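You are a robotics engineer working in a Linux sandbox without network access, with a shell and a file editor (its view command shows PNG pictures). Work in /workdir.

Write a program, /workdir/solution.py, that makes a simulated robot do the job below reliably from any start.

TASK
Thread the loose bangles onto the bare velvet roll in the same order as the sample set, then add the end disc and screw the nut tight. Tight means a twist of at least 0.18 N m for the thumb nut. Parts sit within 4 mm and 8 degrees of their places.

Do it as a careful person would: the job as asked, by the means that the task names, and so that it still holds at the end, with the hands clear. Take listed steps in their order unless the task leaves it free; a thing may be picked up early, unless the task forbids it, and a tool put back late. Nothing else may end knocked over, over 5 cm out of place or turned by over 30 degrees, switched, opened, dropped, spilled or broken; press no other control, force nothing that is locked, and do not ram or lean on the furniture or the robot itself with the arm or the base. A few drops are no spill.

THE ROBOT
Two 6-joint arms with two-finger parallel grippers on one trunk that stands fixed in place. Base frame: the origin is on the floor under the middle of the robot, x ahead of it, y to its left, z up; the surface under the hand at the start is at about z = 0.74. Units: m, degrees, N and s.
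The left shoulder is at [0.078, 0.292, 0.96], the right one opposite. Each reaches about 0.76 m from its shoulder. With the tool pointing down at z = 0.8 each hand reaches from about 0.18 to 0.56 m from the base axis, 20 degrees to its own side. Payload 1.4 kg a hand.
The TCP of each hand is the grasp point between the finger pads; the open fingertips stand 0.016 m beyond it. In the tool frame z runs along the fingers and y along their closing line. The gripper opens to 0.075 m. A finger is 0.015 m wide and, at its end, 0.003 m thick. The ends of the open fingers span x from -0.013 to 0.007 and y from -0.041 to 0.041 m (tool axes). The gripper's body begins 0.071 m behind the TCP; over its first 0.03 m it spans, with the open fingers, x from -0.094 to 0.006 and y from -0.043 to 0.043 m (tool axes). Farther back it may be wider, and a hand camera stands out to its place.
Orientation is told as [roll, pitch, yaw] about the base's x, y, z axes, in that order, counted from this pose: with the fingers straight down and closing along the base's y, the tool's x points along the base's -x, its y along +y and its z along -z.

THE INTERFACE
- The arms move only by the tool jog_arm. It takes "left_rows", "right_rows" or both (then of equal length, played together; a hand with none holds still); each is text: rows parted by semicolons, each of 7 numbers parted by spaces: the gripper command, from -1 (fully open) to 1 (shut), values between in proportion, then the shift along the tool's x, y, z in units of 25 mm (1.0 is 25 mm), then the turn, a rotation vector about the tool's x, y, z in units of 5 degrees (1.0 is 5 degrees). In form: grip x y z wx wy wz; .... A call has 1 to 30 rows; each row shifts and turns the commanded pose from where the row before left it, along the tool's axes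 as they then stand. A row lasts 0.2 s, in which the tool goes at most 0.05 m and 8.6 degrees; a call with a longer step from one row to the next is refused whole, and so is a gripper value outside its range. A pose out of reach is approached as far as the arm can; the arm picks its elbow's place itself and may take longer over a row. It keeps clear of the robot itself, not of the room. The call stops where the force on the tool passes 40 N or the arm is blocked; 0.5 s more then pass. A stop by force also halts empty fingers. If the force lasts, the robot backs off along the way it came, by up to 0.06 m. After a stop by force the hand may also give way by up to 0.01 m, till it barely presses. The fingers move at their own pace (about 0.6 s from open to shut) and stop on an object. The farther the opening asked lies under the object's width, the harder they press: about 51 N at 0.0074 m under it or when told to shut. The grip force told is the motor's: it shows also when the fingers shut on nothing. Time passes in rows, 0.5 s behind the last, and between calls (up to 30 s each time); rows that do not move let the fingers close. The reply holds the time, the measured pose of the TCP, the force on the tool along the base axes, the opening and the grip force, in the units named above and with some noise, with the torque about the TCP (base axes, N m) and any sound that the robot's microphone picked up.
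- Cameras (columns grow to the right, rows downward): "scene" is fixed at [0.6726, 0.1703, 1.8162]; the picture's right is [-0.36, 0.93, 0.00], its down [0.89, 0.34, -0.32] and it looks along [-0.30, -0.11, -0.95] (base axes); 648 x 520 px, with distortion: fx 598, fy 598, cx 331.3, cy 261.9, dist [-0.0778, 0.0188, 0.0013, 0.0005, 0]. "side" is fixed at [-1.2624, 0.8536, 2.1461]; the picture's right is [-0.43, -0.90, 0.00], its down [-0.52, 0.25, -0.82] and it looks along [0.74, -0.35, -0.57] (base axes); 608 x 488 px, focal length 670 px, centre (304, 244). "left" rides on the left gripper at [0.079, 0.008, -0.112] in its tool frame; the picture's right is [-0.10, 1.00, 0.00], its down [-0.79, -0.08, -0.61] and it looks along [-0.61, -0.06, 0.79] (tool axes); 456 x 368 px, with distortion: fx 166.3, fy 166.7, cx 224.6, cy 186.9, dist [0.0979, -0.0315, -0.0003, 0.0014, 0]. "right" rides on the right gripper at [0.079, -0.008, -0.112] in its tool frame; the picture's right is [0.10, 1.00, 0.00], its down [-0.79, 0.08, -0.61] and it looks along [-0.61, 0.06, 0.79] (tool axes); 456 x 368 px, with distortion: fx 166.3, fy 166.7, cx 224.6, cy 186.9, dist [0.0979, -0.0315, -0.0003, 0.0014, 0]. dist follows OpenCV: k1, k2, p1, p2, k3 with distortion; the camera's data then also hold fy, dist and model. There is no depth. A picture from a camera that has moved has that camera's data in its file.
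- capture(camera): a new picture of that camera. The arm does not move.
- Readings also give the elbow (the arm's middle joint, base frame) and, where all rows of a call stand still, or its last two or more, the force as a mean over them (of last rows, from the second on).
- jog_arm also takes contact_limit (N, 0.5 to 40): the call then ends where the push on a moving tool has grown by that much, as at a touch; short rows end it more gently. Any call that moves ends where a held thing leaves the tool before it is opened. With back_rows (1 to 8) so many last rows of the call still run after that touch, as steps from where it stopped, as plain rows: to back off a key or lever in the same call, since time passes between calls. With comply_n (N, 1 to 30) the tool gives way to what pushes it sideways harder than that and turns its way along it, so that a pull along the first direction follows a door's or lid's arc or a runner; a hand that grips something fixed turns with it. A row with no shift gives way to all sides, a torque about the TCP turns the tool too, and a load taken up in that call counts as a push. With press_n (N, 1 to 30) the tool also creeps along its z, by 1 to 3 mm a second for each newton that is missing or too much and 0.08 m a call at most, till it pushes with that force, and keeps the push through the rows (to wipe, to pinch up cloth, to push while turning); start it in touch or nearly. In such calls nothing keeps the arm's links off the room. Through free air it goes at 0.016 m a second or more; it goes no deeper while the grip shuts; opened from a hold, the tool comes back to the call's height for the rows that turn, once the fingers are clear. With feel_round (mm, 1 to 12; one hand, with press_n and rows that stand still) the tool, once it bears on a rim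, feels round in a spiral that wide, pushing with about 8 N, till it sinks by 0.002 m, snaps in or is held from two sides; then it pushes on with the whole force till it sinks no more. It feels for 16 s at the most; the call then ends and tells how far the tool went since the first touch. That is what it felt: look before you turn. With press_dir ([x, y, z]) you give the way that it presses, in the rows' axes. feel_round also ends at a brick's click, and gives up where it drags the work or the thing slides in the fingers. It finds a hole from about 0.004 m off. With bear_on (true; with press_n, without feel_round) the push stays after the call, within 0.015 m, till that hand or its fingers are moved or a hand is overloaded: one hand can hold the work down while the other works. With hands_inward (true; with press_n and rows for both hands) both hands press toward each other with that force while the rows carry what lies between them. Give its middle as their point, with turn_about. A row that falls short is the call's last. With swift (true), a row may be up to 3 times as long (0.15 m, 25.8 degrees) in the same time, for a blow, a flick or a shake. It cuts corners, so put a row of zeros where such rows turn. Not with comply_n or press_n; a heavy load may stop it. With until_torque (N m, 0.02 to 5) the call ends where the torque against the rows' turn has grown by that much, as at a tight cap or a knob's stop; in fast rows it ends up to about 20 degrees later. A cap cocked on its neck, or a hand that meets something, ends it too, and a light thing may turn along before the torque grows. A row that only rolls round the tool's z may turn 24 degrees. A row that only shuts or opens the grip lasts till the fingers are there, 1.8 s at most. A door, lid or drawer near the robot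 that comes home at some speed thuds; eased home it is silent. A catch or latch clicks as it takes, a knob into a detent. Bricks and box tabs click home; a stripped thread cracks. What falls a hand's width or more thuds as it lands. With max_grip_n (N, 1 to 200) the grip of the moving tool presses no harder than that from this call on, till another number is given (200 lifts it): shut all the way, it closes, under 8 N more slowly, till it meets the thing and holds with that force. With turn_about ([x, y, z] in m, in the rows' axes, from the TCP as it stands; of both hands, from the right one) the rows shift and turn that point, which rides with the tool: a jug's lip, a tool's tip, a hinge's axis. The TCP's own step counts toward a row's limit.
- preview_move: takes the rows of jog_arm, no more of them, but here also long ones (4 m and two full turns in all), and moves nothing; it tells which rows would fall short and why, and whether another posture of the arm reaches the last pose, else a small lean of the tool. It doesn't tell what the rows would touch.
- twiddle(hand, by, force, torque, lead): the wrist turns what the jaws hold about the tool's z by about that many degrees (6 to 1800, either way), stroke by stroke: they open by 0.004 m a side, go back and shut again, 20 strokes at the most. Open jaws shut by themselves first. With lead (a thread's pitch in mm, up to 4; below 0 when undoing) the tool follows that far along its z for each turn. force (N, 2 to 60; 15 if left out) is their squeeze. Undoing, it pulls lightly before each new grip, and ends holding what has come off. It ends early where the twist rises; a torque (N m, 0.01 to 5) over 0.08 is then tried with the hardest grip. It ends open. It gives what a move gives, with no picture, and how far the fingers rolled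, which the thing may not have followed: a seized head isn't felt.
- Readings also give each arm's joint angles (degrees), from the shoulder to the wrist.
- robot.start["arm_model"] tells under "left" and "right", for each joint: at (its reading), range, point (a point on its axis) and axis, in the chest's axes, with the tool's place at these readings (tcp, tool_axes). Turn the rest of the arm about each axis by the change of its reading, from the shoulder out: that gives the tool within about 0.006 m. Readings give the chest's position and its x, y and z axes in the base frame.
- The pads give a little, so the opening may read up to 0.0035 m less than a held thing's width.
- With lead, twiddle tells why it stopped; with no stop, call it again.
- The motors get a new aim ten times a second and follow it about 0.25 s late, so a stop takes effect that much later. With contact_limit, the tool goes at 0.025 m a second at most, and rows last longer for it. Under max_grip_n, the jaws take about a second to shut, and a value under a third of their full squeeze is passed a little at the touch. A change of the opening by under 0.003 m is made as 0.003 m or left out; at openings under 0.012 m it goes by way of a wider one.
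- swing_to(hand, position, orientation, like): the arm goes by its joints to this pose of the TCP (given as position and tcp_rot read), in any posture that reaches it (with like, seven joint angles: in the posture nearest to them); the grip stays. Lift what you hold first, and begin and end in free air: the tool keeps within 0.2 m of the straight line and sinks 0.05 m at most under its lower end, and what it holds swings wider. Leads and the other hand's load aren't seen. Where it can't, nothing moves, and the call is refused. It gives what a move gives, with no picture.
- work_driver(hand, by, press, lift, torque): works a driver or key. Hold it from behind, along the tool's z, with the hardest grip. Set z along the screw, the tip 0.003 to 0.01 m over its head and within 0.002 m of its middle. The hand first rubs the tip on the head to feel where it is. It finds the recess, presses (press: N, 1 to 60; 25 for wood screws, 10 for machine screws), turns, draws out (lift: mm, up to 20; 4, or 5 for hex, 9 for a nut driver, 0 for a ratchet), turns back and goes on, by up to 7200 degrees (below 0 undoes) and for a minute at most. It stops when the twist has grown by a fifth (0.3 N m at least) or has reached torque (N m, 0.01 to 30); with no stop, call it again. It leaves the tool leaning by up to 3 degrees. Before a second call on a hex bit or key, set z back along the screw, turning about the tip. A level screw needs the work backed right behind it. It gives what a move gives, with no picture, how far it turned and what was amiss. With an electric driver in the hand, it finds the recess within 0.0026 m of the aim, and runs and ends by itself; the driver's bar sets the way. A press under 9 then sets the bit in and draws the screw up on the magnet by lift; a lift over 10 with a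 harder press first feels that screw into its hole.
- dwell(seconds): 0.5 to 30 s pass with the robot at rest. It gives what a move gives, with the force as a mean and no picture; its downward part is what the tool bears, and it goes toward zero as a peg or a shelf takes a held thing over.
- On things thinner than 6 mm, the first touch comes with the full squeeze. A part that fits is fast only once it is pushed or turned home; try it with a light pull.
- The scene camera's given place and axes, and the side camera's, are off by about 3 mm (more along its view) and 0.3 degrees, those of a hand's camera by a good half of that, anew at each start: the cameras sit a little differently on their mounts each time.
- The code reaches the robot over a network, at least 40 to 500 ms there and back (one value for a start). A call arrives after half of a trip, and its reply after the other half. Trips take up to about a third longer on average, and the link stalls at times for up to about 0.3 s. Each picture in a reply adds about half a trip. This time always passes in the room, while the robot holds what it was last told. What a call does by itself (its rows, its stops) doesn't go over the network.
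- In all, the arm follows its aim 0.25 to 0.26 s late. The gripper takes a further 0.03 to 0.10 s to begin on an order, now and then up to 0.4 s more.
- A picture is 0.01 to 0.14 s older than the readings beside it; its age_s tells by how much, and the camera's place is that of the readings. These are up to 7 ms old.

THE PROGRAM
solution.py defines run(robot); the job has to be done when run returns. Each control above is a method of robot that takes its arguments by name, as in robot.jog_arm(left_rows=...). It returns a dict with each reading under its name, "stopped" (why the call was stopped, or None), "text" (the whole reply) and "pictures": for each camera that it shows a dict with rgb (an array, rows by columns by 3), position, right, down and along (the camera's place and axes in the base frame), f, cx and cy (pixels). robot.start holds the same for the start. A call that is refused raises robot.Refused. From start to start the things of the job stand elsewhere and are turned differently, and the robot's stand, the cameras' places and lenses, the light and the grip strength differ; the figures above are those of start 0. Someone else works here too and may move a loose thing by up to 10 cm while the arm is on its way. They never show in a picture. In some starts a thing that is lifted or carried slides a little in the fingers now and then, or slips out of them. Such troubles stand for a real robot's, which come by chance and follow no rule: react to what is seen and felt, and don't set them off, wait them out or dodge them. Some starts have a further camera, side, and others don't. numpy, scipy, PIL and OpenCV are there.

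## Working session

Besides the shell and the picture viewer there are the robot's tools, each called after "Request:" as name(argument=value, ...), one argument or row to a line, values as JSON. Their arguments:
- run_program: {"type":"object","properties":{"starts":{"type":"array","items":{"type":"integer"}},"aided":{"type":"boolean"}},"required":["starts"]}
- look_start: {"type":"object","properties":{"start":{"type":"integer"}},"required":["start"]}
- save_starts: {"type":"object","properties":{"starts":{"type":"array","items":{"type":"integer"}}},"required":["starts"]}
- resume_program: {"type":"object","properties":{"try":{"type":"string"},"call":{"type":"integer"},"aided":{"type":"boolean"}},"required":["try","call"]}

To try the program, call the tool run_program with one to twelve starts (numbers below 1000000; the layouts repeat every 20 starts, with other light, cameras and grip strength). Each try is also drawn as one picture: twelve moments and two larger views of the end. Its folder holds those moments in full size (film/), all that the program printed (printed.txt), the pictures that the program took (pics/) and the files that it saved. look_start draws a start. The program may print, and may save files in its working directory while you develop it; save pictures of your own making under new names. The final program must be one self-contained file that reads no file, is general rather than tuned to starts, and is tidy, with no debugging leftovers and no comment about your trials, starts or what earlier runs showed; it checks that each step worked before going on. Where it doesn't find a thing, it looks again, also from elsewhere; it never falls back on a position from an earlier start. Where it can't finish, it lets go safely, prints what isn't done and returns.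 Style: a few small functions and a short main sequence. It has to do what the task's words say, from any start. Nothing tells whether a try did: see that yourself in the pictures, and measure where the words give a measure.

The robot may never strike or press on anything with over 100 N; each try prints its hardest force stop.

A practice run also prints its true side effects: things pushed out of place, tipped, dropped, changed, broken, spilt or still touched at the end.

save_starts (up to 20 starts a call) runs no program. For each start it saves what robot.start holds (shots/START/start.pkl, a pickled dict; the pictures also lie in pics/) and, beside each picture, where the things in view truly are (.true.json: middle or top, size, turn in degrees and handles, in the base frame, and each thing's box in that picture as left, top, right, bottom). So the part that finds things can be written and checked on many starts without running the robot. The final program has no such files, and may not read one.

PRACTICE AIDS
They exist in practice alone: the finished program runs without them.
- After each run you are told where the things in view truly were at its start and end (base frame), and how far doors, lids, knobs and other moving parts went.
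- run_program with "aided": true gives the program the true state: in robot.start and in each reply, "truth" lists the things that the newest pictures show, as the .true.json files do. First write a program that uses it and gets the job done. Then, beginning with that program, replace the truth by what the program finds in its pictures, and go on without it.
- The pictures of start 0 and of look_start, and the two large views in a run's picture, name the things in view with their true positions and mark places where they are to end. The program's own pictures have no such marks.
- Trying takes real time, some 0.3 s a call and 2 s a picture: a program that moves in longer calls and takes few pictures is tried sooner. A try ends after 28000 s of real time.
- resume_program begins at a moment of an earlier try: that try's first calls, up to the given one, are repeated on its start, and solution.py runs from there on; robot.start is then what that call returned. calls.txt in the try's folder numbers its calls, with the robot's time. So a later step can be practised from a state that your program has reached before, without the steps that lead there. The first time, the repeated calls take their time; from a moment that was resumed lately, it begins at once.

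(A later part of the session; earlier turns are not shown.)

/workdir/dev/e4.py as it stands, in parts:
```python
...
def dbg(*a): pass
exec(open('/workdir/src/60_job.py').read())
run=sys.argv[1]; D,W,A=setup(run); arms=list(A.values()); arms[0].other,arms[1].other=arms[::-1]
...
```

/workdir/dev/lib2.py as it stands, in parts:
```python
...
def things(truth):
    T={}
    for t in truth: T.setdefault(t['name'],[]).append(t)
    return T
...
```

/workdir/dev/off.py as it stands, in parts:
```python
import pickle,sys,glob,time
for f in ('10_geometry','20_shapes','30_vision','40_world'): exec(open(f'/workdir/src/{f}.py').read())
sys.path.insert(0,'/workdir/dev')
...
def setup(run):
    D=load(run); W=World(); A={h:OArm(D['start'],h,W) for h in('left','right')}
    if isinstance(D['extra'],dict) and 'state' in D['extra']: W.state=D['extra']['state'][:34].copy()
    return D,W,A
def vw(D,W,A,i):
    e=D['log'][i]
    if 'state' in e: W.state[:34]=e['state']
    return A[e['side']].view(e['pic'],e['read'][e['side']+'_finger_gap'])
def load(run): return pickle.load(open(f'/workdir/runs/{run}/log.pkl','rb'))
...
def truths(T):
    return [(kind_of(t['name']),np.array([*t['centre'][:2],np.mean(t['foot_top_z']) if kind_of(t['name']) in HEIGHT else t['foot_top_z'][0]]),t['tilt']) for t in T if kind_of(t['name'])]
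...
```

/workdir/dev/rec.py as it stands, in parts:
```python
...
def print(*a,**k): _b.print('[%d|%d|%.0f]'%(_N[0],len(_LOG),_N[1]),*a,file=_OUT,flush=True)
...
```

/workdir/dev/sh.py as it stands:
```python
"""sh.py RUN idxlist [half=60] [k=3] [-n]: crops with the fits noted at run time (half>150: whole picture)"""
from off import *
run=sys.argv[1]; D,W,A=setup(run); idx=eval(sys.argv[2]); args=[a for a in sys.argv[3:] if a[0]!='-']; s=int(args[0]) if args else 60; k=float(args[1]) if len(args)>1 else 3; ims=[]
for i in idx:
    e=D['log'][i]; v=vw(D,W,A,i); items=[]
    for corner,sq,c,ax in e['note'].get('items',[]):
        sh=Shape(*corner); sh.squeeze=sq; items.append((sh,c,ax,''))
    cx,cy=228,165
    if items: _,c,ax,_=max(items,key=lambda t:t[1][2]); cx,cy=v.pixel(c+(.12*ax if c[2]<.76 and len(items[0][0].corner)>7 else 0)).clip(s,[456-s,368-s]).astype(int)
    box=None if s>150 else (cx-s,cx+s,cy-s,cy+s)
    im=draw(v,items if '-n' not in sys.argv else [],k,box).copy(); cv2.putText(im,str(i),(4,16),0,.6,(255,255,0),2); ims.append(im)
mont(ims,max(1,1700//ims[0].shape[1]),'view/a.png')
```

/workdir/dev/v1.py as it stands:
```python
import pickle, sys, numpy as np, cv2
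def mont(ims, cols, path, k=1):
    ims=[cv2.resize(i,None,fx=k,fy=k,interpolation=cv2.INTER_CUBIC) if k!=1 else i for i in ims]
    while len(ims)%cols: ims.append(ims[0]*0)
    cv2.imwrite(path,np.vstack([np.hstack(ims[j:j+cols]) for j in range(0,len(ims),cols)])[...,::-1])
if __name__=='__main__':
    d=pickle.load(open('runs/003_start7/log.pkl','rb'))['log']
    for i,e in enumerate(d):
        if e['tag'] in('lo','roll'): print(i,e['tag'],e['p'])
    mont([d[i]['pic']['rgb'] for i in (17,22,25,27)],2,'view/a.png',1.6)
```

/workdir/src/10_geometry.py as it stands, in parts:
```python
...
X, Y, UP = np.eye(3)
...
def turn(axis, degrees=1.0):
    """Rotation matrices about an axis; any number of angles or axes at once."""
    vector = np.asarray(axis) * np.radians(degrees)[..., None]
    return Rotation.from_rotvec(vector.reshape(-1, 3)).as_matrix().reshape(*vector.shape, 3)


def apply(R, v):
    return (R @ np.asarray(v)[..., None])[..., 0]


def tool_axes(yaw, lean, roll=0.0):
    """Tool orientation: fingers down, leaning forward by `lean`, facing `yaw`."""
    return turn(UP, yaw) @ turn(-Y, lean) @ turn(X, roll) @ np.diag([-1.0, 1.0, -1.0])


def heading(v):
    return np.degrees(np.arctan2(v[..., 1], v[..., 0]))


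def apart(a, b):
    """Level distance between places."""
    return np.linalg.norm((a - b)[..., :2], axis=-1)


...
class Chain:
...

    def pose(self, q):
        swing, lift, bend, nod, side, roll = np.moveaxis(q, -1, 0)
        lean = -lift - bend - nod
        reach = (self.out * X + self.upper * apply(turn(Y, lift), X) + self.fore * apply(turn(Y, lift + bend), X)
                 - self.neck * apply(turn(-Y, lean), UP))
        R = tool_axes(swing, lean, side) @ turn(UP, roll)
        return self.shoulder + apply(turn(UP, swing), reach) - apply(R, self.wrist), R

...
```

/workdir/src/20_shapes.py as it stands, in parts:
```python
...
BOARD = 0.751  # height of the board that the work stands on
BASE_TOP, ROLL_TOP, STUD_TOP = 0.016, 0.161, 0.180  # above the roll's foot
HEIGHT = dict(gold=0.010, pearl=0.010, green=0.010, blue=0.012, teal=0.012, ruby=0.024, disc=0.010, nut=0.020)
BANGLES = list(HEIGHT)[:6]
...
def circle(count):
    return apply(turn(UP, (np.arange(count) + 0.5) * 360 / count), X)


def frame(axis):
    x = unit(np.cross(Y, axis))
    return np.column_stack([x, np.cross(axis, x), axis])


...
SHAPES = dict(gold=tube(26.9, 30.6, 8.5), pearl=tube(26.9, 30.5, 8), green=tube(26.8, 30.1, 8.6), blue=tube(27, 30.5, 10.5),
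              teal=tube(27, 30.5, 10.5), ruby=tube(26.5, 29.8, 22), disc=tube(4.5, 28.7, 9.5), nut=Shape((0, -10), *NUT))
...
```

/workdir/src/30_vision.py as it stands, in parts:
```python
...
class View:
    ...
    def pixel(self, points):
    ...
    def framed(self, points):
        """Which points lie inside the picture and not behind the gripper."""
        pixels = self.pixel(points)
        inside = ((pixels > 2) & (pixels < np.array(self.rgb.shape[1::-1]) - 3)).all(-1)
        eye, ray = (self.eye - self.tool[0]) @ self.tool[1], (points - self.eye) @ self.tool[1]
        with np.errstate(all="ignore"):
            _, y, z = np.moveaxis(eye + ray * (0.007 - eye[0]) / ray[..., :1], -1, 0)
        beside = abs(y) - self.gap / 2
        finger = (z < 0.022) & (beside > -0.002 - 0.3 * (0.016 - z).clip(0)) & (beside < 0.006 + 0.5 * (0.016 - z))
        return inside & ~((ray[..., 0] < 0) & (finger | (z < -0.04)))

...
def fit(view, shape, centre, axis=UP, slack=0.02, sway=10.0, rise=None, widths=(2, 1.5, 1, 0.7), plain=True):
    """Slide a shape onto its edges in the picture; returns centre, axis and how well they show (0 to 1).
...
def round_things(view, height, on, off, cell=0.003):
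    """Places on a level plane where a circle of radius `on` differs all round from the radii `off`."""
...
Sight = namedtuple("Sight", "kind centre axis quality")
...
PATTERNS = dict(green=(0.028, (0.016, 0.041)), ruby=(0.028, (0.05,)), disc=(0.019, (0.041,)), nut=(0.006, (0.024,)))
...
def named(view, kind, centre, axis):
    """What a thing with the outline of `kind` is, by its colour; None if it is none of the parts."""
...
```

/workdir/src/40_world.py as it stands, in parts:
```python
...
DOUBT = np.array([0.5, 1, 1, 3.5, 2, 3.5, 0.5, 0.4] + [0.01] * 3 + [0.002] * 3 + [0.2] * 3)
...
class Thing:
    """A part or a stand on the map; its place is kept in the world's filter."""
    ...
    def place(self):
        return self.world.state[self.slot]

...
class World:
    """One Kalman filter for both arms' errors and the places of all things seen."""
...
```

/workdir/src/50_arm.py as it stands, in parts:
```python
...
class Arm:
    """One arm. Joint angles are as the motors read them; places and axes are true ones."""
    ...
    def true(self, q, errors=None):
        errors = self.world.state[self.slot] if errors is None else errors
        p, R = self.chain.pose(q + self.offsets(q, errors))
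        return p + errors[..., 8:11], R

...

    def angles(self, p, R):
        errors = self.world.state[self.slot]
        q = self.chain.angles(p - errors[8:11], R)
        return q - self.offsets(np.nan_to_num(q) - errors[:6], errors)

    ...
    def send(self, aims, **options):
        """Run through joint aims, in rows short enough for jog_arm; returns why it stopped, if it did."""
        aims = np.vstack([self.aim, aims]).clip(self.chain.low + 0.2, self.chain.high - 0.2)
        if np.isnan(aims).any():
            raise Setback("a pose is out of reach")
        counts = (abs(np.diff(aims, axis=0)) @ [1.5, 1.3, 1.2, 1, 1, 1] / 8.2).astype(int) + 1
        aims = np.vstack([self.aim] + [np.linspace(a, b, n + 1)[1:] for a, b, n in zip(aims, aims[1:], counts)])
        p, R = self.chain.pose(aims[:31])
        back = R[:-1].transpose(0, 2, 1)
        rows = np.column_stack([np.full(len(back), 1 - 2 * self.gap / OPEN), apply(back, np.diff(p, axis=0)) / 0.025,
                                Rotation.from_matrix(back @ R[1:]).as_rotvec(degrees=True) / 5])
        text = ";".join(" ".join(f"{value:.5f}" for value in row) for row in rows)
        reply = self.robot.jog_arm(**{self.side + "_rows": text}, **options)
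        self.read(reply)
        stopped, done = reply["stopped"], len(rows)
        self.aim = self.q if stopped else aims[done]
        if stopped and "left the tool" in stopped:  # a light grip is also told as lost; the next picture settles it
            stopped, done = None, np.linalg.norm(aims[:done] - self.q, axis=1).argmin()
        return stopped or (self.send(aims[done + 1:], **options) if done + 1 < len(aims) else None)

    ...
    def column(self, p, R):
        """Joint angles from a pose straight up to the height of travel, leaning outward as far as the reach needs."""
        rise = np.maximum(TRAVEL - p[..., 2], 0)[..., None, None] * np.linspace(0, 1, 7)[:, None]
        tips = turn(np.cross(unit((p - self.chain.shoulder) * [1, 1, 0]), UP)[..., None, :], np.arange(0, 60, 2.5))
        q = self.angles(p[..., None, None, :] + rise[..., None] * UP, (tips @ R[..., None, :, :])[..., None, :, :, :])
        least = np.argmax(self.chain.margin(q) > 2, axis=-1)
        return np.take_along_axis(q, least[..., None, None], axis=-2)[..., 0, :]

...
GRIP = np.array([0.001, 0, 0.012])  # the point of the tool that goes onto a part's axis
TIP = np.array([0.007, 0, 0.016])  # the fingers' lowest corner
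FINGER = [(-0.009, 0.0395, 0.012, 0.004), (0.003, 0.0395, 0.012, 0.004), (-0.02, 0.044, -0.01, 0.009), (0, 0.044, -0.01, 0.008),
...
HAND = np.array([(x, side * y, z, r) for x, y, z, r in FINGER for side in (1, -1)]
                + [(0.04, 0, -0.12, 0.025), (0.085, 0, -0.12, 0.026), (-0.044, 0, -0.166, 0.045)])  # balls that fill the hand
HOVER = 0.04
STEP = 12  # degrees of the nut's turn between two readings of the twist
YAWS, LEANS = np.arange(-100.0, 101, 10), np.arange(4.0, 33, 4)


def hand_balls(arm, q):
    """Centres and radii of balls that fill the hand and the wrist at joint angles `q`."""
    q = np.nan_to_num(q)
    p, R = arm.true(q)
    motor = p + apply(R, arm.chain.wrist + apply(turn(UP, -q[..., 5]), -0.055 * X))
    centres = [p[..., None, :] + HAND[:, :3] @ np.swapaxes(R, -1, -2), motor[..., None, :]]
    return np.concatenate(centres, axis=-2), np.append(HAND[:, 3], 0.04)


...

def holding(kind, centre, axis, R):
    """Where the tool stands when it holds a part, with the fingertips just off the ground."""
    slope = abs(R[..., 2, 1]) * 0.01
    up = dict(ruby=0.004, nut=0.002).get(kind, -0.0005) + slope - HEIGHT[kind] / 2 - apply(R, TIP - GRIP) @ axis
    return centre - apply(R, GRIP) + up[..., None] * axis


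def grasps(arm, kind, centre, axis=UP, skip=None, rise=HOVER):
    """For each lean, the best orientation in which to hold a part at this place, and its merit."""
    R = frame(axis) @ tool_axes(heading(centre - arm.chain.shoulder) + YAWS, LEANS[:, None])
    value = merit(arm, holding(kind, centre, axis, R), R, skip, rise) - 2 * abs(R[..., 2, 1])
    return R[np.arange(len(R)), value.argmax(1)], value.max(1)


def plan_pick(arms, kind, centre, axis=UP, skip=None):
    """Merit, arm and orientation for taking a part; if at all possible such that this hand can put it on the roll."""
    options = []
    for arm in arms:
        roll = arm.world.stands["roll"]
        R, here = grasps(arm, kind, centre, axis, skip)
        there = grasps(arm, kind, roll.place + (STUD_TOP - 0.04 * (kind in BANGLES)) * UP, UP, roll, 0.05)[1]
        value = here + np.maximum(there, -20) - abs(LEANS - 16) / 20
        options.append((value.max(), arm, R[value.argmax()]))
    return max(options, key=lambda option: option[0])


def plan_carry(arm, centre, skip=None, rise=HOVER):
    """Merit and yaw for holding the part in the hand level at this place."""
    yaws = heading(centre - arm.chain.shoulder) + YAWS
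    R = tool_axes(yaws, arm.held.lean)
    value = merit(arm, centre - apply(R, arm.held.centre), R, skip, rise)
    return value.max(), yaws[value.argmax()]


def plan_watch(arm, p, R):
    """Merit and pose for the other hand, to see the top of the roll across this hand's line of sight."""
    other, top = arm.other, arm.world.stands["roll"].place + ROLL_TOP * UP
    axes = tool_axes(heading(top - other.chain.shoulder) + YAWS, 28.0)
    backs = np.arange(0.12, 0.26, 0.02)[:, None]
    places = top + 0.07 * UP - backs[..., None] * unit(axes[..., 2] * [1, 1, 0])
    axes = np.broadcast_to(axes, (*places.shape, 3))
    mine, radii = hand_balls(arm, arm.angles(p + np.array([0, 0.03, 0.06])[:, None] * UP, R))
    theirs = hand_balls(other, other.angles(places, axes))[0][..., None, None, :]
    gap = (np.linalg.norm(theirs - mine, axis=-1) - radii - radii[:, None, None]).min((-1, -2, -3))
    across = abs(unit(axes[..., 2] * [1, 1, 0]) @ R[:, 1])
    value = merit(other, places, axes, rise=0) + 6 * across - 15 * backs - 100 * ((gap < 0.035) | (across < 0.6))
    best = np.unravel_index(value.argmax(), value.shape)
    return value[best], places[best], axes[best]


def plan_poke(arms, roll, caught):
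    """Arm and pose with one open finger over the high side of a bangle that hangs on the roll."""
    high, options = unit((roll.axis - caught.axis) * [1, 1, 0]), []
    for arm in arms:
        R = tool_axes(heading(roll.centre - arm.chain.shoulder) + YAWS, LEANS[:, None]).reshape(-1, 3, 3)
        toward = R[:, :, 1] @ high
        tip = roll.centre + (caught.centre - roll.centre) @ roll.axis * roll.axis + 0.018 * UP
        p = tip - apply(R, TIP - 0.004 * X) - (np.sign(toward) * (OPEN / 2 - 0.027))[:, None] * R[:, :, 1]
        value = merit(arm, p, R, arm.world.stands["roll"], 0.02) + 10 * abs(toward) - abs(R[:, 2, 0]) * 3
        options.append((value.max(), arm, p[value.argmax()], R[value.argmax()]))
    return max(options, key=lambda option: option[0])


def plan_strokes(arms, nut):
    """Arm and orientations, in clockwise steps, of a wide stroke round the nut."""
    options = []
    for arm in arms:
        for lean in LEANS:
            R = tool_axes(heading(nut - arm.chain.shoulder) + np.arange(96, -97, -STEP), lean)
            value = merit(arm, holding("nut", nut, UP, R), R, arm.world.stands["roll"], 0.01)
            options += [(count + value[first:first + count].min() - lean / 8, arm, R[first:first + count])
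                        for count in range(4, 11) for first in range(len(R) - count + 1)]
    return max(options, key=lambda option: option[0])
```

View /workdir/view/a.png

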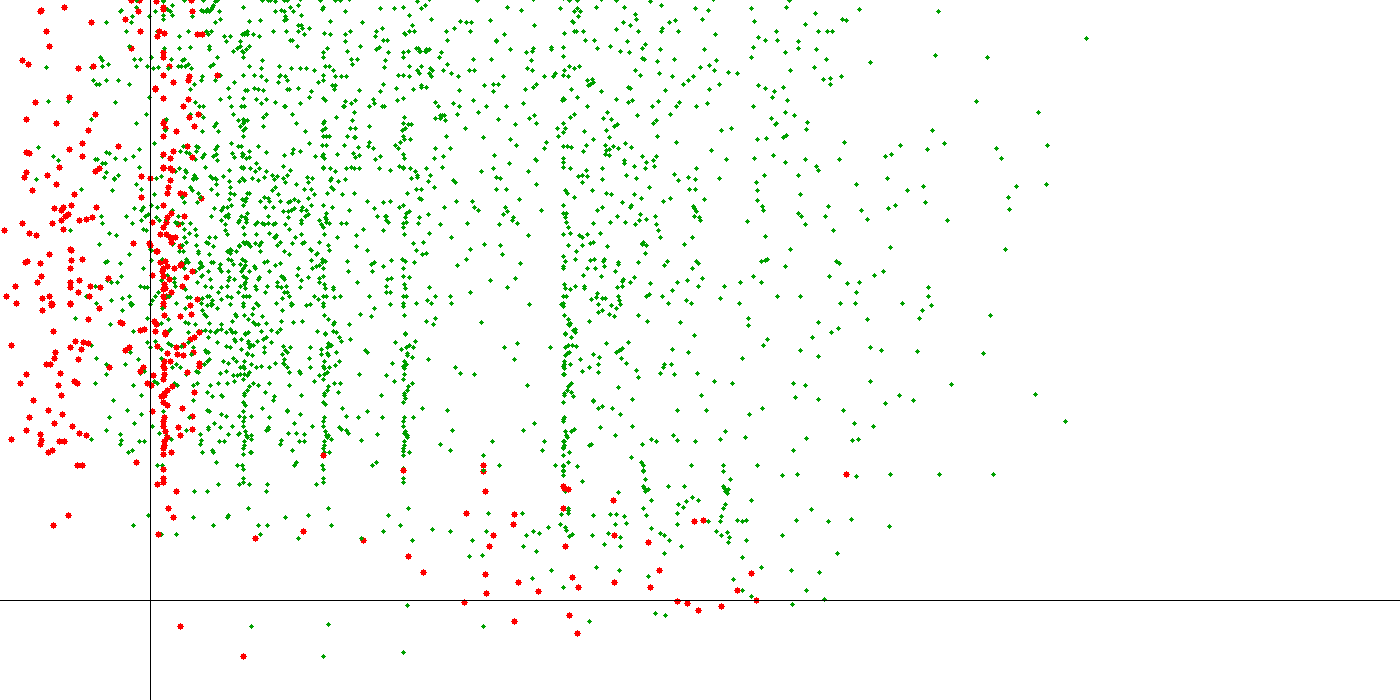

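```bash
cd /workdir; rm -f view/*.png; cp -r src src_ctx5; python3 - <<'E'
def sub(f,a,b,n=1):
    s=open(f).read(); assert s.count(a)>=1,(f,a); open(f,'w').write(s.replace(a,b) if n==0 else s.replace(a,b,n))
def cut(f,a,b,new):
    s=open(f).read(); i=s.index(a); j=s.index(b,i) if b else len(s); open(f,'w').write(s[:i]+new+s[j:])
G,S,V,W,A,J=['src/'+n+'.py' for n in('10_geometry','20_shapes','30_vision','40_world','50_arm','60_job')]
cut(G,'    def pose(self, q):','    def angles','''    def joints(self, q):
        """Where the elbow, the forearm's end and the wrist are."""
        swing, lift, bend, nod = np.moveaxis(q[..., :4], -1, 0)
        elbow = self.out * X + self.upper * apply(turn(Y, lift), X)
        end = elbow + self.fore * apply(turn(Y, lift + bend), X)
        wrist = end - self.neck * apply(turn(Y, lift + bend + nod), UP)
        return self.shoulder + apply(turn(UP, swing), np.array([elbow, end, wrist]))

    def pose(self, q):
        R = tool_axes(q[..., 0], -q[..., 1:4].sum(-1), q[..., 4]) @ turn(UP, q[..., 5])
        return self.joints(q)[2] - apply(R, self.wrist), R

''')
sub(S,"BASE_TOP, ROLL_TOP","PLATFORM = np.array([0.16, 0.44, 0.852])  # upper front corner of the robot's platform\nBASE_TOP, ROLL_TOP")
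sub(V,'''and not behind the gripper."""''','''and not behind the gripper or the platform."""''')
sub(V,"        return inside & ~((ray","""        over = points + (self.eye - points) * ((PLATFORM[2] - points[..., 2:]) / (self.eye[2] - points[..., 2:])).clip(0, 1)
        return inside & (abs(over[..., :2]) > PLATFORM[:2] + 0.004).any(-1) & ~((ray""")
sub(A,'''        self.aim = self.q if stopped else aims[done]
''','''        if not stopped and "out of reach" in reply["text"]:  # the robot has cut its aim short; tell it where the arm is
            stopped = "it would meet the robot or leave its reach"
            with contextlib.suppress(self.robot.Refused):
                self.robot.swing_to(hand=self.side, position=self.reply["position"], orientation=self.reply["tcp_rot"])
        self.aim = self.q if stopped else aims[done]
''')
sub(A,"(0.085, 0, -0.12, 0.026)","(0.085, 0, -0.12, 0.022)")
sub(A,"np.arange(4.0, 33, 4)","np.arange(4.0, 41, 4)")
cut(A,'def hand_balls','def holding','''def hand_balls(arm, q, errors=None):
    """Centres and radii of balls that fill the hand, the wrist and the forearm at joint angles `q`."""
    q = np.nan_to_num(q)
    p, R = arm.true(q, errors)
    wrist = p + apply(R, arm.chain.wrist)
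    elbow, end, read = arm.chain.joints(q)
    links = [wrist + apply(R @ turn(UP, -q[..., 5]), -0.055 * X)] + [wrist - read + end + (elbow - end) * t for t in (0, 0.25, 0.5)]
    centres = [p[..., None, :] + HAND[:, :3] @ np.swapaxes(R, -1, -2), np.stack(links, -2)]
    return np.concatenate(centres, axis=-2), np.append(HAND[:, 3], [0.04, 0.036, 0.032, 0.032])


def beside(points, place, radius, top):
    """Distance from an upright cylinder."""
    return np.maximum(apart(points, place) - radius, points[..., 2] - top)


def from_robot(arm, points):
    """Distance from the robot's platform and from the arm's own base."""
    return np.minimum(np.linalg.norm((abs(points) - PLATFORM).clip(0), axis=-1), beside(points, arm.chain.shoulder, 0.06, 1.02))


def from_stands(world, points, skip):
    """Distance from the roll, the sample set and its card."""
    gaps = [beside(points, thing.place, 0.056, BOARD + BASE_TOP) + 0.008 for thing in world.stands.values()]
    gaps += [beside(points, thing.place, 0.031, BOARD + 0.193) for thing in world.stands.values() if thing is not skip]
    gaps += [beside(points, world.stands["sample"].place + [-0.062, y, 0], 0.012, BOARD + 0.045) + 0.008 for y in (-0.025, 0, 0.025)]
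    return np.min(gaps, axis=0)


def clearance(arm, q, skip=None):
    """Room round the hand at joint angles `q`: to what is fixed or tall, and to the loose parts.

    The robot keeps clear of itself by its readings, so the hand needs room where it is read to be, too.
    """
    (balls, radii), read = hand_balls(arm, q), hand_balls(arm, q, 0 * DOUBT)[0]
    fixed = [from_robot(arm, balls), from_robot(arm, read) - 0.007, from_stands(arm.world, balls, skip),
             balls[..., 2] - BOARD + (radii < 0.02)]
    loose = [beside(balls, thing.place, SHAPES[thing.kind].corner[:, 0].max(), thing.place[2] + 0.015)
             for thing in arm.world.things if thing is not skip]
    return [(np.min(gaps + [balls[..., 0] * 0 + 1], axis=0) - radii).min(-1) for gaps in (fixed, loose)]


def merit(arm, p, R, skip=None, rise=HOVER):
    """How good these poses are, to be reached from straight above; far below zero where they will not do."""
    q = np.concatenate([arm.angles(p, R)[..., None, :], arm.column(p + rise * UP, R)], axis=-2)
    margin = np.minimum(arm.chain.margin(q[..., 0, :]), arm.chain.margin(arm.angles(p + rise * UP, R)))
    fixed, loose = (gaps.min(-1) for gaps in clearance(arm, q, skip))
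    value = np.minimum(margin, 12) / 12 + np.minimum(fixed, 0.025) * 100 + np.minimum(loose, 0.008) * 200 - abs(q[..., 0, 5]) / 150
    return value - 100 * ((margin < 2.5) | (arm.chain.margin(q).min(-1) < 1) | (fixed < 0.002))


def hidden(arm, p, R, centre, skip):
    """The share of a part that the platform or a stand hides from the camera of a hand hovering over it."""
    eye, rim = (p + HOVER * UP + apply(R, arm.mount[0]))[..., None, None, :], centre + 0.028 * circle(6)[:, None]
    rays = rim + (eye - rim) * np.linspace(0.15, 0.9, 10)[:, None]
    return (np.minimum(from_robot(arm, rays), from_stands(arm.world, rays, skip)) < 0.001).any(-1).mean(-1)


''')
cut(A,'def grasps','def plan_pick','''def grasps(arm, kind, centre, axis=UP, skip=None, rise=HOVER):
    """For each lean, the best orientation in which to hold a part at this place, and its merit.

    The fingers close level; above all on a bangle that hangs on the roll, which would else be pressed against it.
    """
    R = frame(axis) @ tool_axes(heading(centre - arm.chain.shoulder) + YAWS, LEANS[:, None])
    p = holding(kind, centre, axis, R)
    value = merit(arm, p, R, skip, rise) - 6 * hidden(arm, p, R, centre, skip) - (20 if centre[2] > BOARD + 0.1 else 2) * abs(R[..., 2, 1])
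    return R[np.arange(len(R)), value.argmax(1)], value.max(1)


''')
cut(A,'def plan_poke','def plan_strokes','')
E
cat > dev/e7.py <<'E'
# planner test on the true layouts
from off import *
import json
rng=np.random.default_rng(int(sys.argv[1])); bad=0
for n in range(20):
    class R: start=pickle.load(open(f'/workdir/shots/{n}/start.pkl','rb'))
    T=truths(load_truth(n)) if False else None
    tt={}
    for f in glob.glob(f'/workdir/shots/{n}/pics/*.true.json'):
        j=json.load(open(f)); j=j if isinstance(j,list) else j['things']
        for t in j: tt[str(t['centre'])]=t
    T=truths(tt.values()); W=World(); W.state=rng.normal(size=34)*np.tile(DOUBT,2)*np.tile([1]*8+[.3]*3+[1]*6,2); arms=[Arm(R,s,W) for s in('left','right')]; arms[0].other,arms[1].other=arms[::-1]
    for k,c,tilt in T:
        t=Thing(W,Sight(k,c,UP,1)); W.state[t.slot]=c
        if k in HEIGHT: W.things.append(t)
        else: W.stands[k]=t
    if len(W.stands)<2: print(n,'no stands'); continue
    out=[]; t0=time.time()
    for t in W.things:
        val,arm,Rr=plan_pick(arms,t.kind,t.place,UP,t); h=hidden(arm,holding(t.kind,t.place,UP,Rr),Rr,t.place,t); lean=np.degrees(np.arcsin(-Rr[2,0]))
        if val<5 or h>0 or lean>32: out.append('%s(%.2f,%.2f) %s%.0f L%.0f%s'%(t.kind,*t.place[:2],arm.side[0],val,lean,' h%.1f'%h if h else ''))
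    print(n,len(W.things),'%.1fs'%((time.time()-t0)/len(W.things)),W.stands['roll'].place[:2],'; '.join(out))
E
python3 dev/e7.py 0
```

```text
0 13 0.4s [0.375 0.025] 
1 13 0.4s [0.397 0.064] gold(0.21,-0.19) r-19 L4 h0.3; blue(0.21,0.10) r-20 L4 h0.3; green(0.21,0.01) r-22 L4 h0.7; teal(0.21,-0.29) r-95 L20; gold(0.21,0.24) r-95 L36
2 13 0.4s [0.389 0.029] blue(0.21,0.03) r6 L40
3 13 0.5s [ 0.528 -0.065] teal(0.41,0.32) l8 L40; green(0.50,-0.27) r9 L40; ruby(0.59,0.06) l9 L40; green(0.39,0.23) r9 L36; pearl(0.52,0.16) l9 L40; disc(0.58,0.27) l-15 L16
4 13 0.4s [0.375 0.075] gold(0.24,-0.13) l8 L40; green(0.20,0.05) l-95 L16; teal(0.21,-0.22) l-95 L16
5 13 0.4s [ 0.369 -0.036] gold(0.21,-0.21) l-95 L16; blue(0.23,0.13) r7 L40; teal(0.22,-0.31) l-94 L40; gold(0.22,0.23) l-18 L4
6 13 0.4s [ 0.381 -0.059] blue(0.20,-0.08) r3 L4 h0.7
7 13 0.4s [ 0.495 -0.164] teal(0.51,0.27) l-15 L16; green(0.41,0.27) l-15 L16; disc(0.55,0.17) l-15 L16
8 13 0.4s [0.386 0.129] blue(0.22,0.01) r6 L40; teal(0.22,-0.22) l-94 L20
9 13 0.4s [ 0.425 -0.022] 
10 13 0.5s [ 0.525 -0.075] teal(0.55,0.32) l8 L40; ruby(0.64,-0.05) r-94 L40; green(0.41,0.23) r9 L40; disc(0.60,0.20) l-15 L20
11 13 0.4s [ 0.384 -0.068] blue(0.22,0.05) l6 L40; green(0.22,0.28) l-18 L4; gold(0.21,0.17) r6 L40
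12 13 0.4s [0.468 0.082] green(0.44,-0.18) r9 L40
13 13 0.4s [ 0.423 -0.085] green(0.39,-0.29) r9 L40
14 13 0.4s [ 0.423 -0.057] teal(0.26,-0.28) l9 L36
15 13 0.4s [ 0.362 -0.08 ] green(0.25,0.27) r9 L36
16 13 0.4s [ 0.49  -0.037] green(0.45,-0.18) r9 L40; disc(0.54,0.38) l9 L36
17 13 0.4s [ 0.38  -0.081] blue(0.20,0.02) l-22 L4 h0.7; gold(0.21,0.11) l-20 L4 h0.3
18 13 0.4s [0.433 0.083] green(0.41,-0.12) r9 L40
19 13 0.4s [0.396 0.103] gold(0.20,-0.15) l-94 L40; green(0.22,-0.05) l7 L40; teal(0.21,-0.28) l-95 L36; gold(0.22,0.36) l-94 L4
```

```bash
cd /workdir; cat > dev/ed.py <<'E'
def sub(f,a,b,n=1):
    s=open(f).read(); assert s.count(a)>=1,(f,a); open(f,'w').write(s.replace(a,b) if n==0 else s.replace(a,b,n))
def cut(f,a,b,new):
    s=open(f).read(); i=s.index(a); j=s.index(b,i) if b else len(s); open(f,'w').write(s[:i]+new+s[j:])
G,S,V,W,A,J=['/workdir/src/'+n+'.py' for n in('10_geometry','20_shapes','30_vision','40_world','50_arm','60_job')]
E
python3 - <<'E'
exec(open('dev/ed.py').read())
sub(A,"TIP = np.array([0.007, 0, 0.016])  # the fingers' lowest corner","TIPS = np.array([[0.007, 0, 0.016], [-0.009, 0, 0.016]])  # the corners of the fingers' ends")
sub(A,"np.arange(4.0, 41, 4)","np.append(np.arange(-20.0, 36, 4), np.arange(36, 70, 6))")
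sub(A,"- HEIGHT[kind] / 2 - apply(R, TIP - GRIP) @ axis","- HEIGHT[kind] / 2 - (axis @ R @ (TIPS - GRIP).T).min(-1)")
cut(A,'def plan_pick','def plan_watch','''def plan_pick(arms, kind, centre, axis=UP, skip=None):
    """Merit, arm and orientation for taking a part; if at all possible such that this hand can put it on the roll."""
    options = []
    for arm in arms:
        roll = arm.world.stands["roll"]
        R, here = grasps(arm, kind, centre, axis, skip)
        there = grasps(arm, kind, roll.place + (STUD_TOP - 0.04 * (kind in BANGLES)) * UP, UP, roll, 0.05)[1]
        value = here + np.where((there > -50) & (abs(LEANS - 16) <= 16), there, -20) - abs(LEANS - 16) / 20 - (LEANS - 32).clip(0) / 4
        options.append((value.max(), arm, R[value.argmax()]))
    return max(options, key=lambda option: option[0])


def plan_carry(arm, centre, lean, skip=None, rise=HOVER):
    """Merit and yaw for holding the part in the hand at this place."""
    yaws = heading(centre - arm.chain.shoulder) + YAWS
    R = tool_axes(yaws, lean)
    p = centre - apply(R, arm.held.centre)
    value = merit(arm, p, R, skip, rise) - 6 * hidden(arm, p, R, centre, skip)
    return value.max(), yaws[value.argmax()]


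''')
sub(A,"        for lean in LEANS:\n","        for lean in LEANS[abs(LEANS - 16) <= 16]:\n")
E
sed -i 's/val,arm,Rr=plan_pick(arms,t.kind,t.place,UP,t); h=hidden(arm,holding(t.kind,t.place,UP,Rr)/ax=turn(Y,tl[id(t)])@UP if t.place[0]>.49 else UP; val,arm,Rr=plan_pick(arms,t.kind,t.place,ax,t); h=hidden(arm,holding(t.kind,t.place,ax,Rr)/; s/^        t=Thing(W,Sight(k,c,UP,1)); W.state\[t.slot\]=c/&; tl[id(t)]=tilt/; s/^rng=/tl={}; rng=/' dev/e7.py; python3 dev/e7.py 0 > /tmp/a & python3 dev/e7.py 1 > /tmp/b; wait; cat /tmp/a; grep -e '-[0-9][0-9][0-9] L' -e '-[5-9][0-9] L' /tmp/b
```

```text
0 13 0.8s [0.375 0.025] 
1 13 0.9s [0.397 0.064] gold(0.21,-0.19) l4 L-0 h0.3; green(0.21,0.01) l4 L-0 h0.3; teal(0.21,-0.29) r-17 L-20; gold(0.21,0.24) l4 L-0 h0.3
2 13 0.9s [0.389 0.029] blue(0.21,0.03) r-17 L-12
3 13 0.9s [ 0.528 -0.065] teal(0.41,0.32) l-15 L16; ruby(0.59,0.06) l-16 L28; green(0.39,0.23) l-15 L16; pearl(0.52,0.16) l-15 L16; disc(0.58,0.27) l-15 L16
4 13 0.9s [0.375 0.075] green(0.20,0.05) l5 L-0 h0.3; teal(0.21,-0.22) r-17 L-16
5 13 0.9s [ 0.369 -0.036] gold(0.21,-0.21) l-23 L48; teal(0.22,-0.31) r-17 L-20
6 13 0.9s [ 0.381 -0.059] blue(0.20,-0.08) r5 L-0 h0.3
7 13 0.9s [ 0.495 -0.164] teal(0.51,0.27) l-15 L16; green(0.41,0.27) l-15 L16; disc(0.55,0.17) l-15 L16
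8 13 0.9s [0.386 0.129] blue(0.22,0.01) l-17 L-16; teal(0.22,-0.22) r-17 L-16
9 13 0.9s [ 0.425 -0.022] 
10 13 0.9s [ 0.525 -0.075] teal(0.55,0.32) l-15 L16; ruby(0.64,-0.05) l-25 L48; green(0.41,0.23) l-15 L16; disc(0.60,0.20) l-15 L20
11 13 0.9s [ 0.384 -0.068] blue(0.22,0.05) l-17 L-8; green(0.22,0.28) l-16 L-8; gold(0.21,0.17) l-17 L-16
12 13 0.9s [0.468 0.082] 
13 13 0.9s [ 0.423 -0.085] 
14 13 0.8s [ 0.423 -0.057] 
15 13 0.9s [ 0.362 -0.08 ] 
16 13 0.8s [ 0.49  -0.037] ruby(0.61,0.15) l-17 L21
17 13 0.9s [ 0.38  -0.081] blue(0.20,0.02) l-18 L-12; gold(0.21,0.11) l-16 L-8
18 13 0.8s [0.433 0.083] 
19 13 0.9s [0.396 0.103] gold(0.20,-0.15) r-17 L-16; teal(0.21,-0.28) r-17 L-16; gold(0.22,0.36) l-17 L-20
```

```bash
cd /workdir; for r in 303 306 312 316 300; do echo "## $r"; awk '/===== nut/{f=1} f' runs/025_start$r/out.txt | grep -e ' low ' -e ' nut (' -e 'watch' -e 'held nut' -e 'track' | head -9 | cut -c1-170; done; python3 dev/sh.py 025_start306 "[36,37,41,42,43,44]" 45 6
```

```text
## 303
[116|36|325] track right nut [ 0.408 -0.025  0.76 ] tilt 0 nut q0.19 d (-1.5 -1.2 +2.9) tilt 0 T(-3.4 +0.0 -1.2) tilt 0 m1(+4.0 +2.0 -0.3)
[208|65|686] track right nut [ 0.435 -0.075  0.758] tilt 0 nut q0.69 d (+0.5 -2.2 +1.2) tilt 0 T(-2.5 +1.4 -2.9) tilt 0 m1(-0.4 -2.3 +0.6)
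[210|66|688] track right nut [ 0.435 -0.076  0.759] tilt 0 nut q0.65 d (+0.8 -0.3 -0.0) tilt 0 T(-2.1 -0.2 -2.0) tilt 0 m1(-0.3 -1.6 -0.1)
[212|67|690] track right nut [ 0.435 -0.076  0.759] tilt 0 nut q0.67 d (+0.7 +0.2 -0.4) tilt 0 T(-1.9 -0.5 -1.8) tilt 0 m1(-0.4 +0.8 -0.7)
[216|68|694] held nut q0.44 in(-0.1 -1.3 +9.3) L39.5/2 g27.5 T(-1.2 -0.8 -0.5) tilt 2
[216|68|694] watch 8.514 26.911 -58.174 0.159
[222|70|712]   low (-6.1 +1.3 +78.5) TRUE(-8.9 +2.2 +79.0) 7/0 own-6.1 q0.48/0.68/0.00 q0.45 in(+0.7 -1.4 +8.2) L39.6/3 g27.3 
[226|72|717]   low (+1.3 -4.5 +32.8) TRUE(-1.8 +0.9 +43.0) 8/0 own+2.0 q0.56/0.67/0.33 q0.53 in(+3.4 -6.0 +14.3) L55.8/-9 g27.3 m2(-1.0 -0.3 +0.7)
[234|74|732]   low (-1.4 +1.5 +37.1) TRUE(-4.9 +5.9 +43.0) 12/0 own+1.0 q0.44/0.68/0.39 q0.44 in(+0.5 -4.9 +14.7) L63.7/-5 g27.1 m6(-0.4 +1.3 +1.7)
## 306
[92|30|263] track right nut [ 0.233 -0.011  0.758] tilt 0 nut q0.58 d (+0.4 -0.8 +2.6) tilt 0 T(-6.6 +3.8 -2.6) tilt 0 m1(+2.8 -0.5 -2.1)
[94|31|265] track right nut [ 0.233 -0.011  0.759] tilt 0 nut q0.55 d (+0.0 -1.1 +1.6) tilt 0 T(-6.5 +3.9 -1.6) tilt 0 m1(+0.7 +0.3 -0.9)
[96|32|268] track right nut [ 0.233 -0.011  0.76 ] tilt 0 nut q0.56 d (+0.1 -1.7 +1.2) tilt 0 T(-6.6 +3.8 -1.1) tilt 0 m1(+3.4 +1.8 +4.2)
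[100|33|272] held nut q0.41 in(+4.4 +1.5 +13.8) L16.3/5 g27.0 T(-6.7 +5.6 -1.9) tilt 1
[100|33|272] watch 8.676 37.359 -47.998 0.162
[106|35|291]   low (+6.9 +5.3 +73.2) TRUE(-4.9 +5.1 +78.0) 0/0 own+6.9 q0.47/0.70/0.00 q0.54 in(+4.2 +1.2 +13.3) L23.3/1 g27.0 
[110|37|297]   low (-3.3 +1.6 +40.4) TRUE(-13.0 +1.2 +45.0) 7/0 own-3.3 q0.51/0.71/0.00 q0.48 in(+5.5 +1.1 +11.8) L26.2/0 g27.0 m2(-0.9 +1.4 +1.2)
[116|39|306]   low (-1.9 -0.1 +32.2) TRUE(-10.0 +0.1 +36.0) 10/0 own-1.9 q0.53/0.72/0.28 q0.51 in(+5.9 +1.0 +11.0) L26.2/0 g27.0 m4(-0.1 +0.2 -0.6)
[119|41|309]   low (-4.8 -0.6 +34.3) TRUE(-7.8 -0.3 +36.0) 10/0 own-0.8 q0.53/0.71/0.34 q0.48 in(+6.2 +1.0 +10.5) L26.2/0 g27.0 m1(-0.0 -0.4 +0.4)
## 312
[91|30|266] track left nut [ 0.362 -0.003  0.762] tilt 0 nut q0.59 d (+0.2 -0.7 -0.2) tilt 0 T(+1.0 -1.0 +0.9) tilt 0 m1(+3.4 -0.1 +1.6)
[93|31|268] track left nut [ 0.362 -0.003  0.762] tilt 0 nut q0.60 d (-0.3 +0.1 +0.4) tilt 0 T(+1.0 -1.2 +1.1) tilt 0 m1(-0.1 -0.4 -0.9)
[95|32|270] track left nut [ 0.362 -0.003  0.762] tilt 0 nut q0.61 d (-0.0 -0.5 +0.1) tilt 0 T(+0.8 -1.3 +1.2) tilt 0 m1(+1.5 +0.3 +1.0)
[99|33|275] held nut q0.41 in(-0.5 +0.1 +11.8) L21.0/-4 g27.0 T(+2.4 -3.3 +0.4) tilt 1
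[99|33|275] watch 8.553 -28.184 53.22 0.159
[104|35|290]   low (-0.1 -7.5 +71.4) TRUE(-9.5 -7.6 +75.0) 4/0 own-0.1 q0.57/0.65/0.00 q0.42 in(-0.8 +0.1 +12.7) L24.5/-1 g27.0 
[108|37|296]   low (-8.0 +2.5 +45.1) TRUE(-9.0 +2.0 +45.0) 8/0 own-1.1 q0.57/0.65/0.45 q0.38 in(-0.5 +0.2 +12.3) L24.7/-0 g27.0 m2(-0.2 -0.2 +0.4)
[112|39|301]   low (-0.9 -0.2 +32.2) TRUE(-0.9 -0.5 +33.0) 8/0 own+8.0 q0.58/0.64/0.40 q0.38 in(-1.0 -0.1 +13.3) L15.5/-6 g27.0 m2(+0.2 -0.1 +1.1)
[120|41|317]   low (+3.0 +0.8 +35.2) TRUE(+1.8 +0.9 +35.0) 1/0 own+9.3 q0.60/0.65/0.43 q0.40 in(-0.4 +0.1 +11.9) L25.2/1 g26.9 m6(+0.9 +0.9 +1.7)
## 316
[103|33|340] track right nut [ 0.333 -0.019  0.761] tilt 0 nut q0.61 d (+1.1 -0.0 -0.2) tilt 0 T(-9.6 +1.3 -0.4) tilt 0 m1(+3.0 +0.1 -1.1)
[105|34|343] track right nut [ 0.334 -0.019  0.761] tilt 0 nut q0.63 d (+0.7 +0.6 -0.5) tilt 0 T(-9.3 +0.5 +0.2) tilt 0 m1(+0.6 -0.2 +0.5)
[107|35|346] track right nut [ 0.334 -0.019  0.761] tilt 0 nut q0.64 d (+0.5 +0.7 -0.4) tilt 0 T(-9.1 +0.5 +0.1) tilt 0 m1(+1.2 +0.5 +0.4)
[111|36|351] held nut q0.45 in(-1.5 +1.1 +11.8) L30.7/-2 g27.6 T(-7.4 +2.0 -0.6) tilt 1
[111|36|351] watch 8.53 32.337 -48.313 0.16
[117|38|368]   low (+3.0 +8.9 +78.6) TRUE(-7.0 +9.4 +81.0) 6/0 own+3.0 q0.49/0.71/0.00 q0.40 in(-2.7 +1.3 +14.8) L33.1/-1 g27.6 
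[121|40|375]   low (+5.8 -0.1 +34.8) TRUE(-10.8 -0.2 +42.0) 9/0 own+5.8 q0.55/0.71/0.24 q0.38 in(-5.4 +1.4 +21.9) L39.2/0 g27.6 m2(-1.2 -0.4 -2.0)
[126|42|384]   low (-2.4 -0.2 +34.4) TRUE(-16.6 -0.1 +38.0) 15/0 own-2.4 q0.54/0.69/0.22 q0.37 in(-5.2 +1.1 +18.2) L22.0/1 g27.6 m3(+0.3 +0.2 +0.0)
[133|44|399]   low (-2.2 +1.1 +33.3) TRUE(-12.5 +0.9 +39.0) 2/0 own-2.2 q0.64/0.70/0.00 q0.43 in(-3.3 +1.3 +15.2) L30.2/-1 g27.6 m5(+0.1 +0.3 +1.6)
## 300
[92|31|282] track right nut [ 0.23  -0.028  0.757] tilt 0 nut q0.55 d (-0.0 +1.3 -0.1) tilt 0 T(+1.3 -1.6 -3.8) tilt 0 m1(+10.0 +4.0 +31.4)
[94|32|283] track right nut [ 0.23  -0.027  0.758] tilt 0 nut q0.56 d (-0.2 +0.4 -0.2) tilt 0 T(+1.3 -1.1 -3.4) tilt 0 m1(+9.6 +3.6 +47.0)
[96|33|285] track right nut [ 0.23  -0.027  0.758] tilt 0 nut q0.59 d (+0.7 -0.2 +0.1) tilt 0 T(+1.2 -0.9 -3.3) tilt 0 m1(+16.4 +6.5 +56.0)
[100|34|291] held nut q0.15 in(+27.5 +4.1 +53.7) L28.2/-0 g23.1 T(-0.1 +29.8 +110.9) tilt 0
[103|35|299] held nut q0.16 in(+33.0 +1.1 +61.6) L17.8/2 g23.1 T(+30.4 +39.5 +114.9) tilt 0
[129|42|386] track right nut [ 0.231 -0.027  0.76 ] tilt 0 nut q0.64 d (+2.2 +1.1 -0.4) tilt 0 T(+1.5 -1.5 -1.4) tilt 0 m1(-168.6 -79.1 +126.3)
[131|43|389] track right nut [ 0.231 -0.028  0.76 ] tilt 0 nut q0.65 d (+2.2 +1.5 -2.0) tilt 0 T(+2.1 -2.2 -0.6) tilt 0 m1(-134.6 -35.5 +122.9)
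[133|44|392] track right nut [ 0.232 -0.029  0.761] tilt 0 nut q0.64 d (+1.4 +1.7 -2.2) tilt 0 T(+2.9 -2.8 -0.4) tilt 0 m1(-133.9 -31.5 +123.8)
[137|45|398] held nut q0.20 in(-105.1 -7.7 +158.3) L28.6/4 g23.5 T(-30.1 -99.4 +120.2) tilt 0
```

View /workdir/view/a.png

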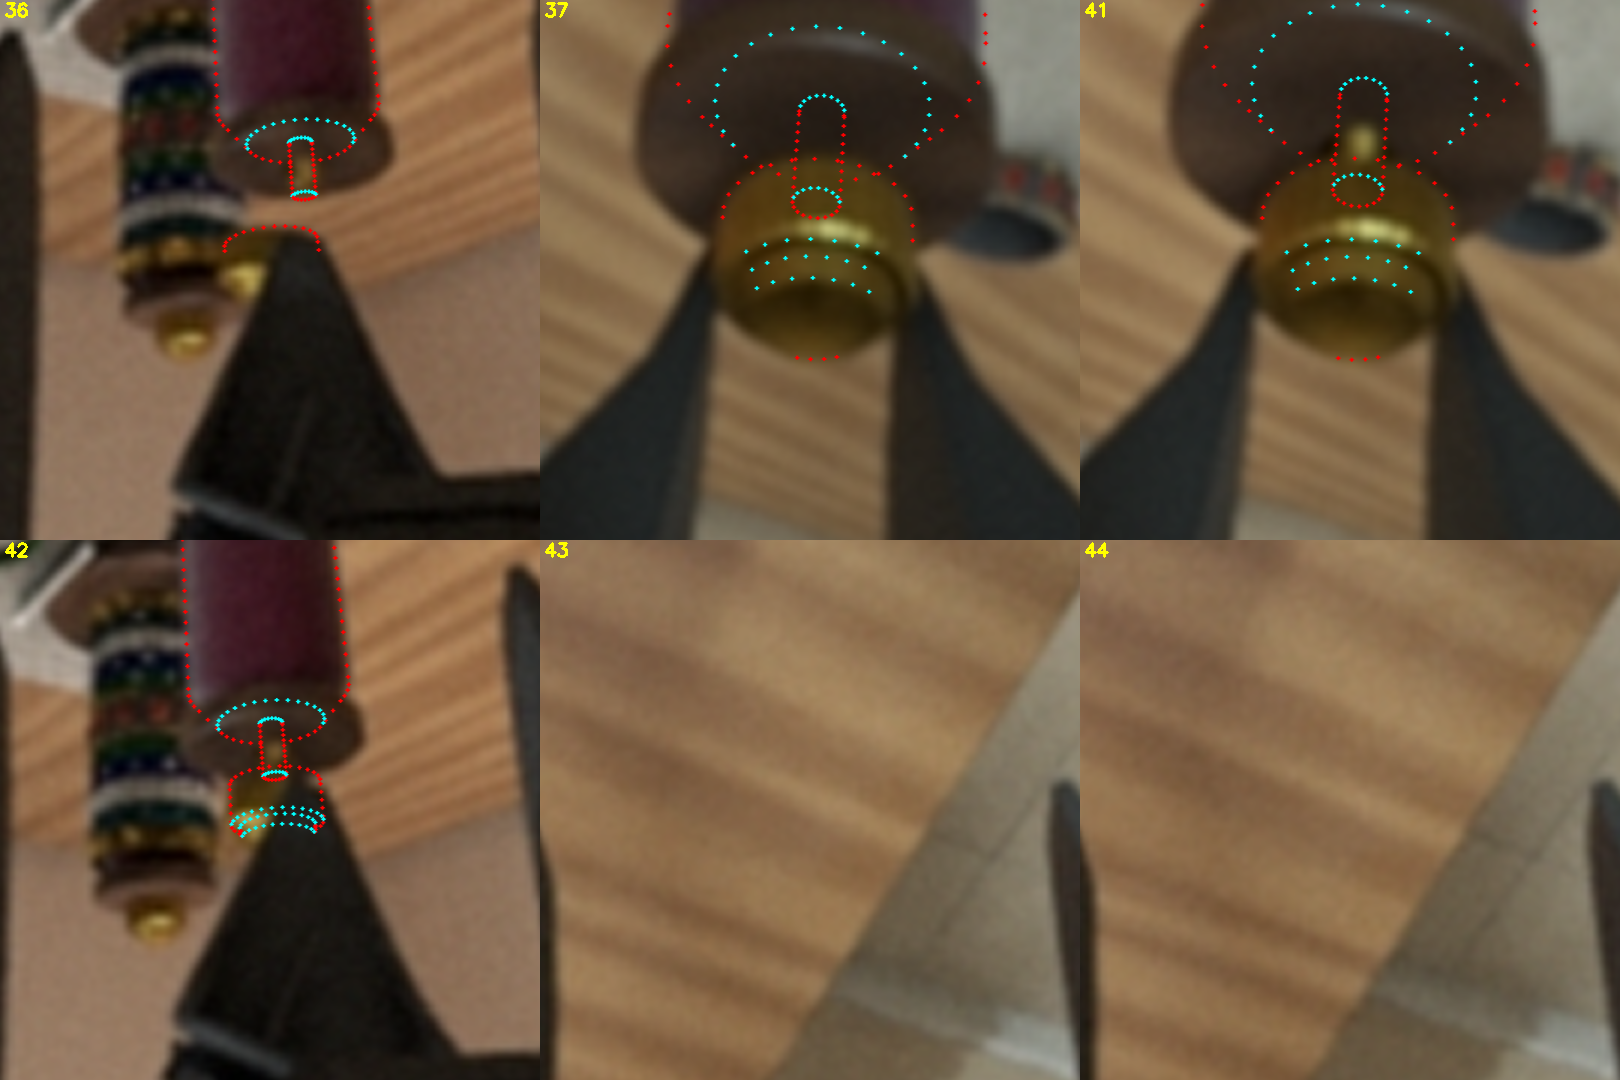

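```bash
cd /workdir; rm -f view/*.png; python3 - <<'E'
import sys; sys.path.insert(0,'dev')
from off import *
for run,i in(('025_start303',39),('025_start300',28),('025_start316',28)):
    D,W,A=setup(run); v=vw(D,W,A,i); v.screens=[]; t=[c for k,c,_ in truths(D['log'][i]['truth']) if k=='nut']; print(run,t,v.eye)
    for g in round_things(v,BOARD+.008,*PATTERNS['nut'])[:6]:
        c,ax,q=fit(v,SHAPES['nut'],g,sway=1); print('  ',g,'->',c,'q%.2f'%q,q and named(v,'nut',c,ax))
    if t: c,ax,q=fit(v,SHAPES['nut'],t[0],sway=1); print('  true',c,q,named(v,'nut',c,ax),v.pixel(c))
E
```

```text
025_start303 [array([ 0.437, -0.076,  0.761])] [0.2899 0.0163 0.8779]
   [ 0.376 -0.153  0.759] -> [ 0.3763 -0.1565  0.7518] q0.31 None
   [ 0.355 -0.132  0.759] -> [ 0.3649 -0.155   0.7437] q0.33 None
   [0.484 0.051 0.759] -> [0.4615 0.0473 0.7698] q0.40 None
   [0.463 0.039 0.759] -> [0.4477 0.0365 0.7683] q0.24 None
   [ 0.343 -0.108  0.759] -> [ 0.3448 -0.1132  0.7536] q0.25 None
   [0.4   0.075 0.759] -> [0.4063 0.0781 0.7525] q0.24 nut
  true [ 0.4251 -0.0698  0.7703] 0.544988483867778 nut [187.493  155.1709]
025_start300 [array([ 0.229, -0.026,  0.761])] [ 0.2544 -0.0865  0.9018]
   [0.151 0.009 0.759] -> [0.1569 0.0031 0.7686] q0.31 None
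   [0.268 0.141 0.759] -> [0.2649 0.0991 0.7936] q0.43 None
   [0.28  0.114 0.759] -> [0.2879 0.1305 0.7441] q0.34 None
   [0.145 0.078 0.759] -> [0.1316 0.0937 0.7403] q0.28 None
   [ 0.346 -0.024  0.759] -> [ 0.3481 -0.0217  0.7573] q0.11 None
   [0.244 0.153 0.759] -> [0.252  0.1769 0.7452] q0.51 None
  true [ 0.2245 -0.0178  0.7415] 0.5509016727562993 nut [258.4127  88.4424]
025_start316 [array([ 0.343, -0.02 ,  0.761])] [ 0.2875 -0.0489  0.8885]
   [0.439 0.105 0.759] -> [0.4151 0.0789 0.7855] q0.35 None
   [0.319 0.162 0.759] -> [0.3202 0.1619 0.759 ] q0.25 nut
   [ 0.43  -0.012  0.759] -> [ 0.4358 -0.0095  0.7545] q0.27 None
   [ 0.43  -0.063  0.759] -> [ 0.4316 -0.0629  0.7582] q0.19 None
   [ 0.34  -0.012  0.759] -> [ 0.3439 -0.0106  0.7431] q0.40 nut
   [ 0.475 -0.036  0.759] -> [ 0.4676 -0.0364  0.7628] q0.23 None
  true [ 0.3458 -0.0149  0.7495] 0.33829515797170334 nut [192.102   47.3301]
```

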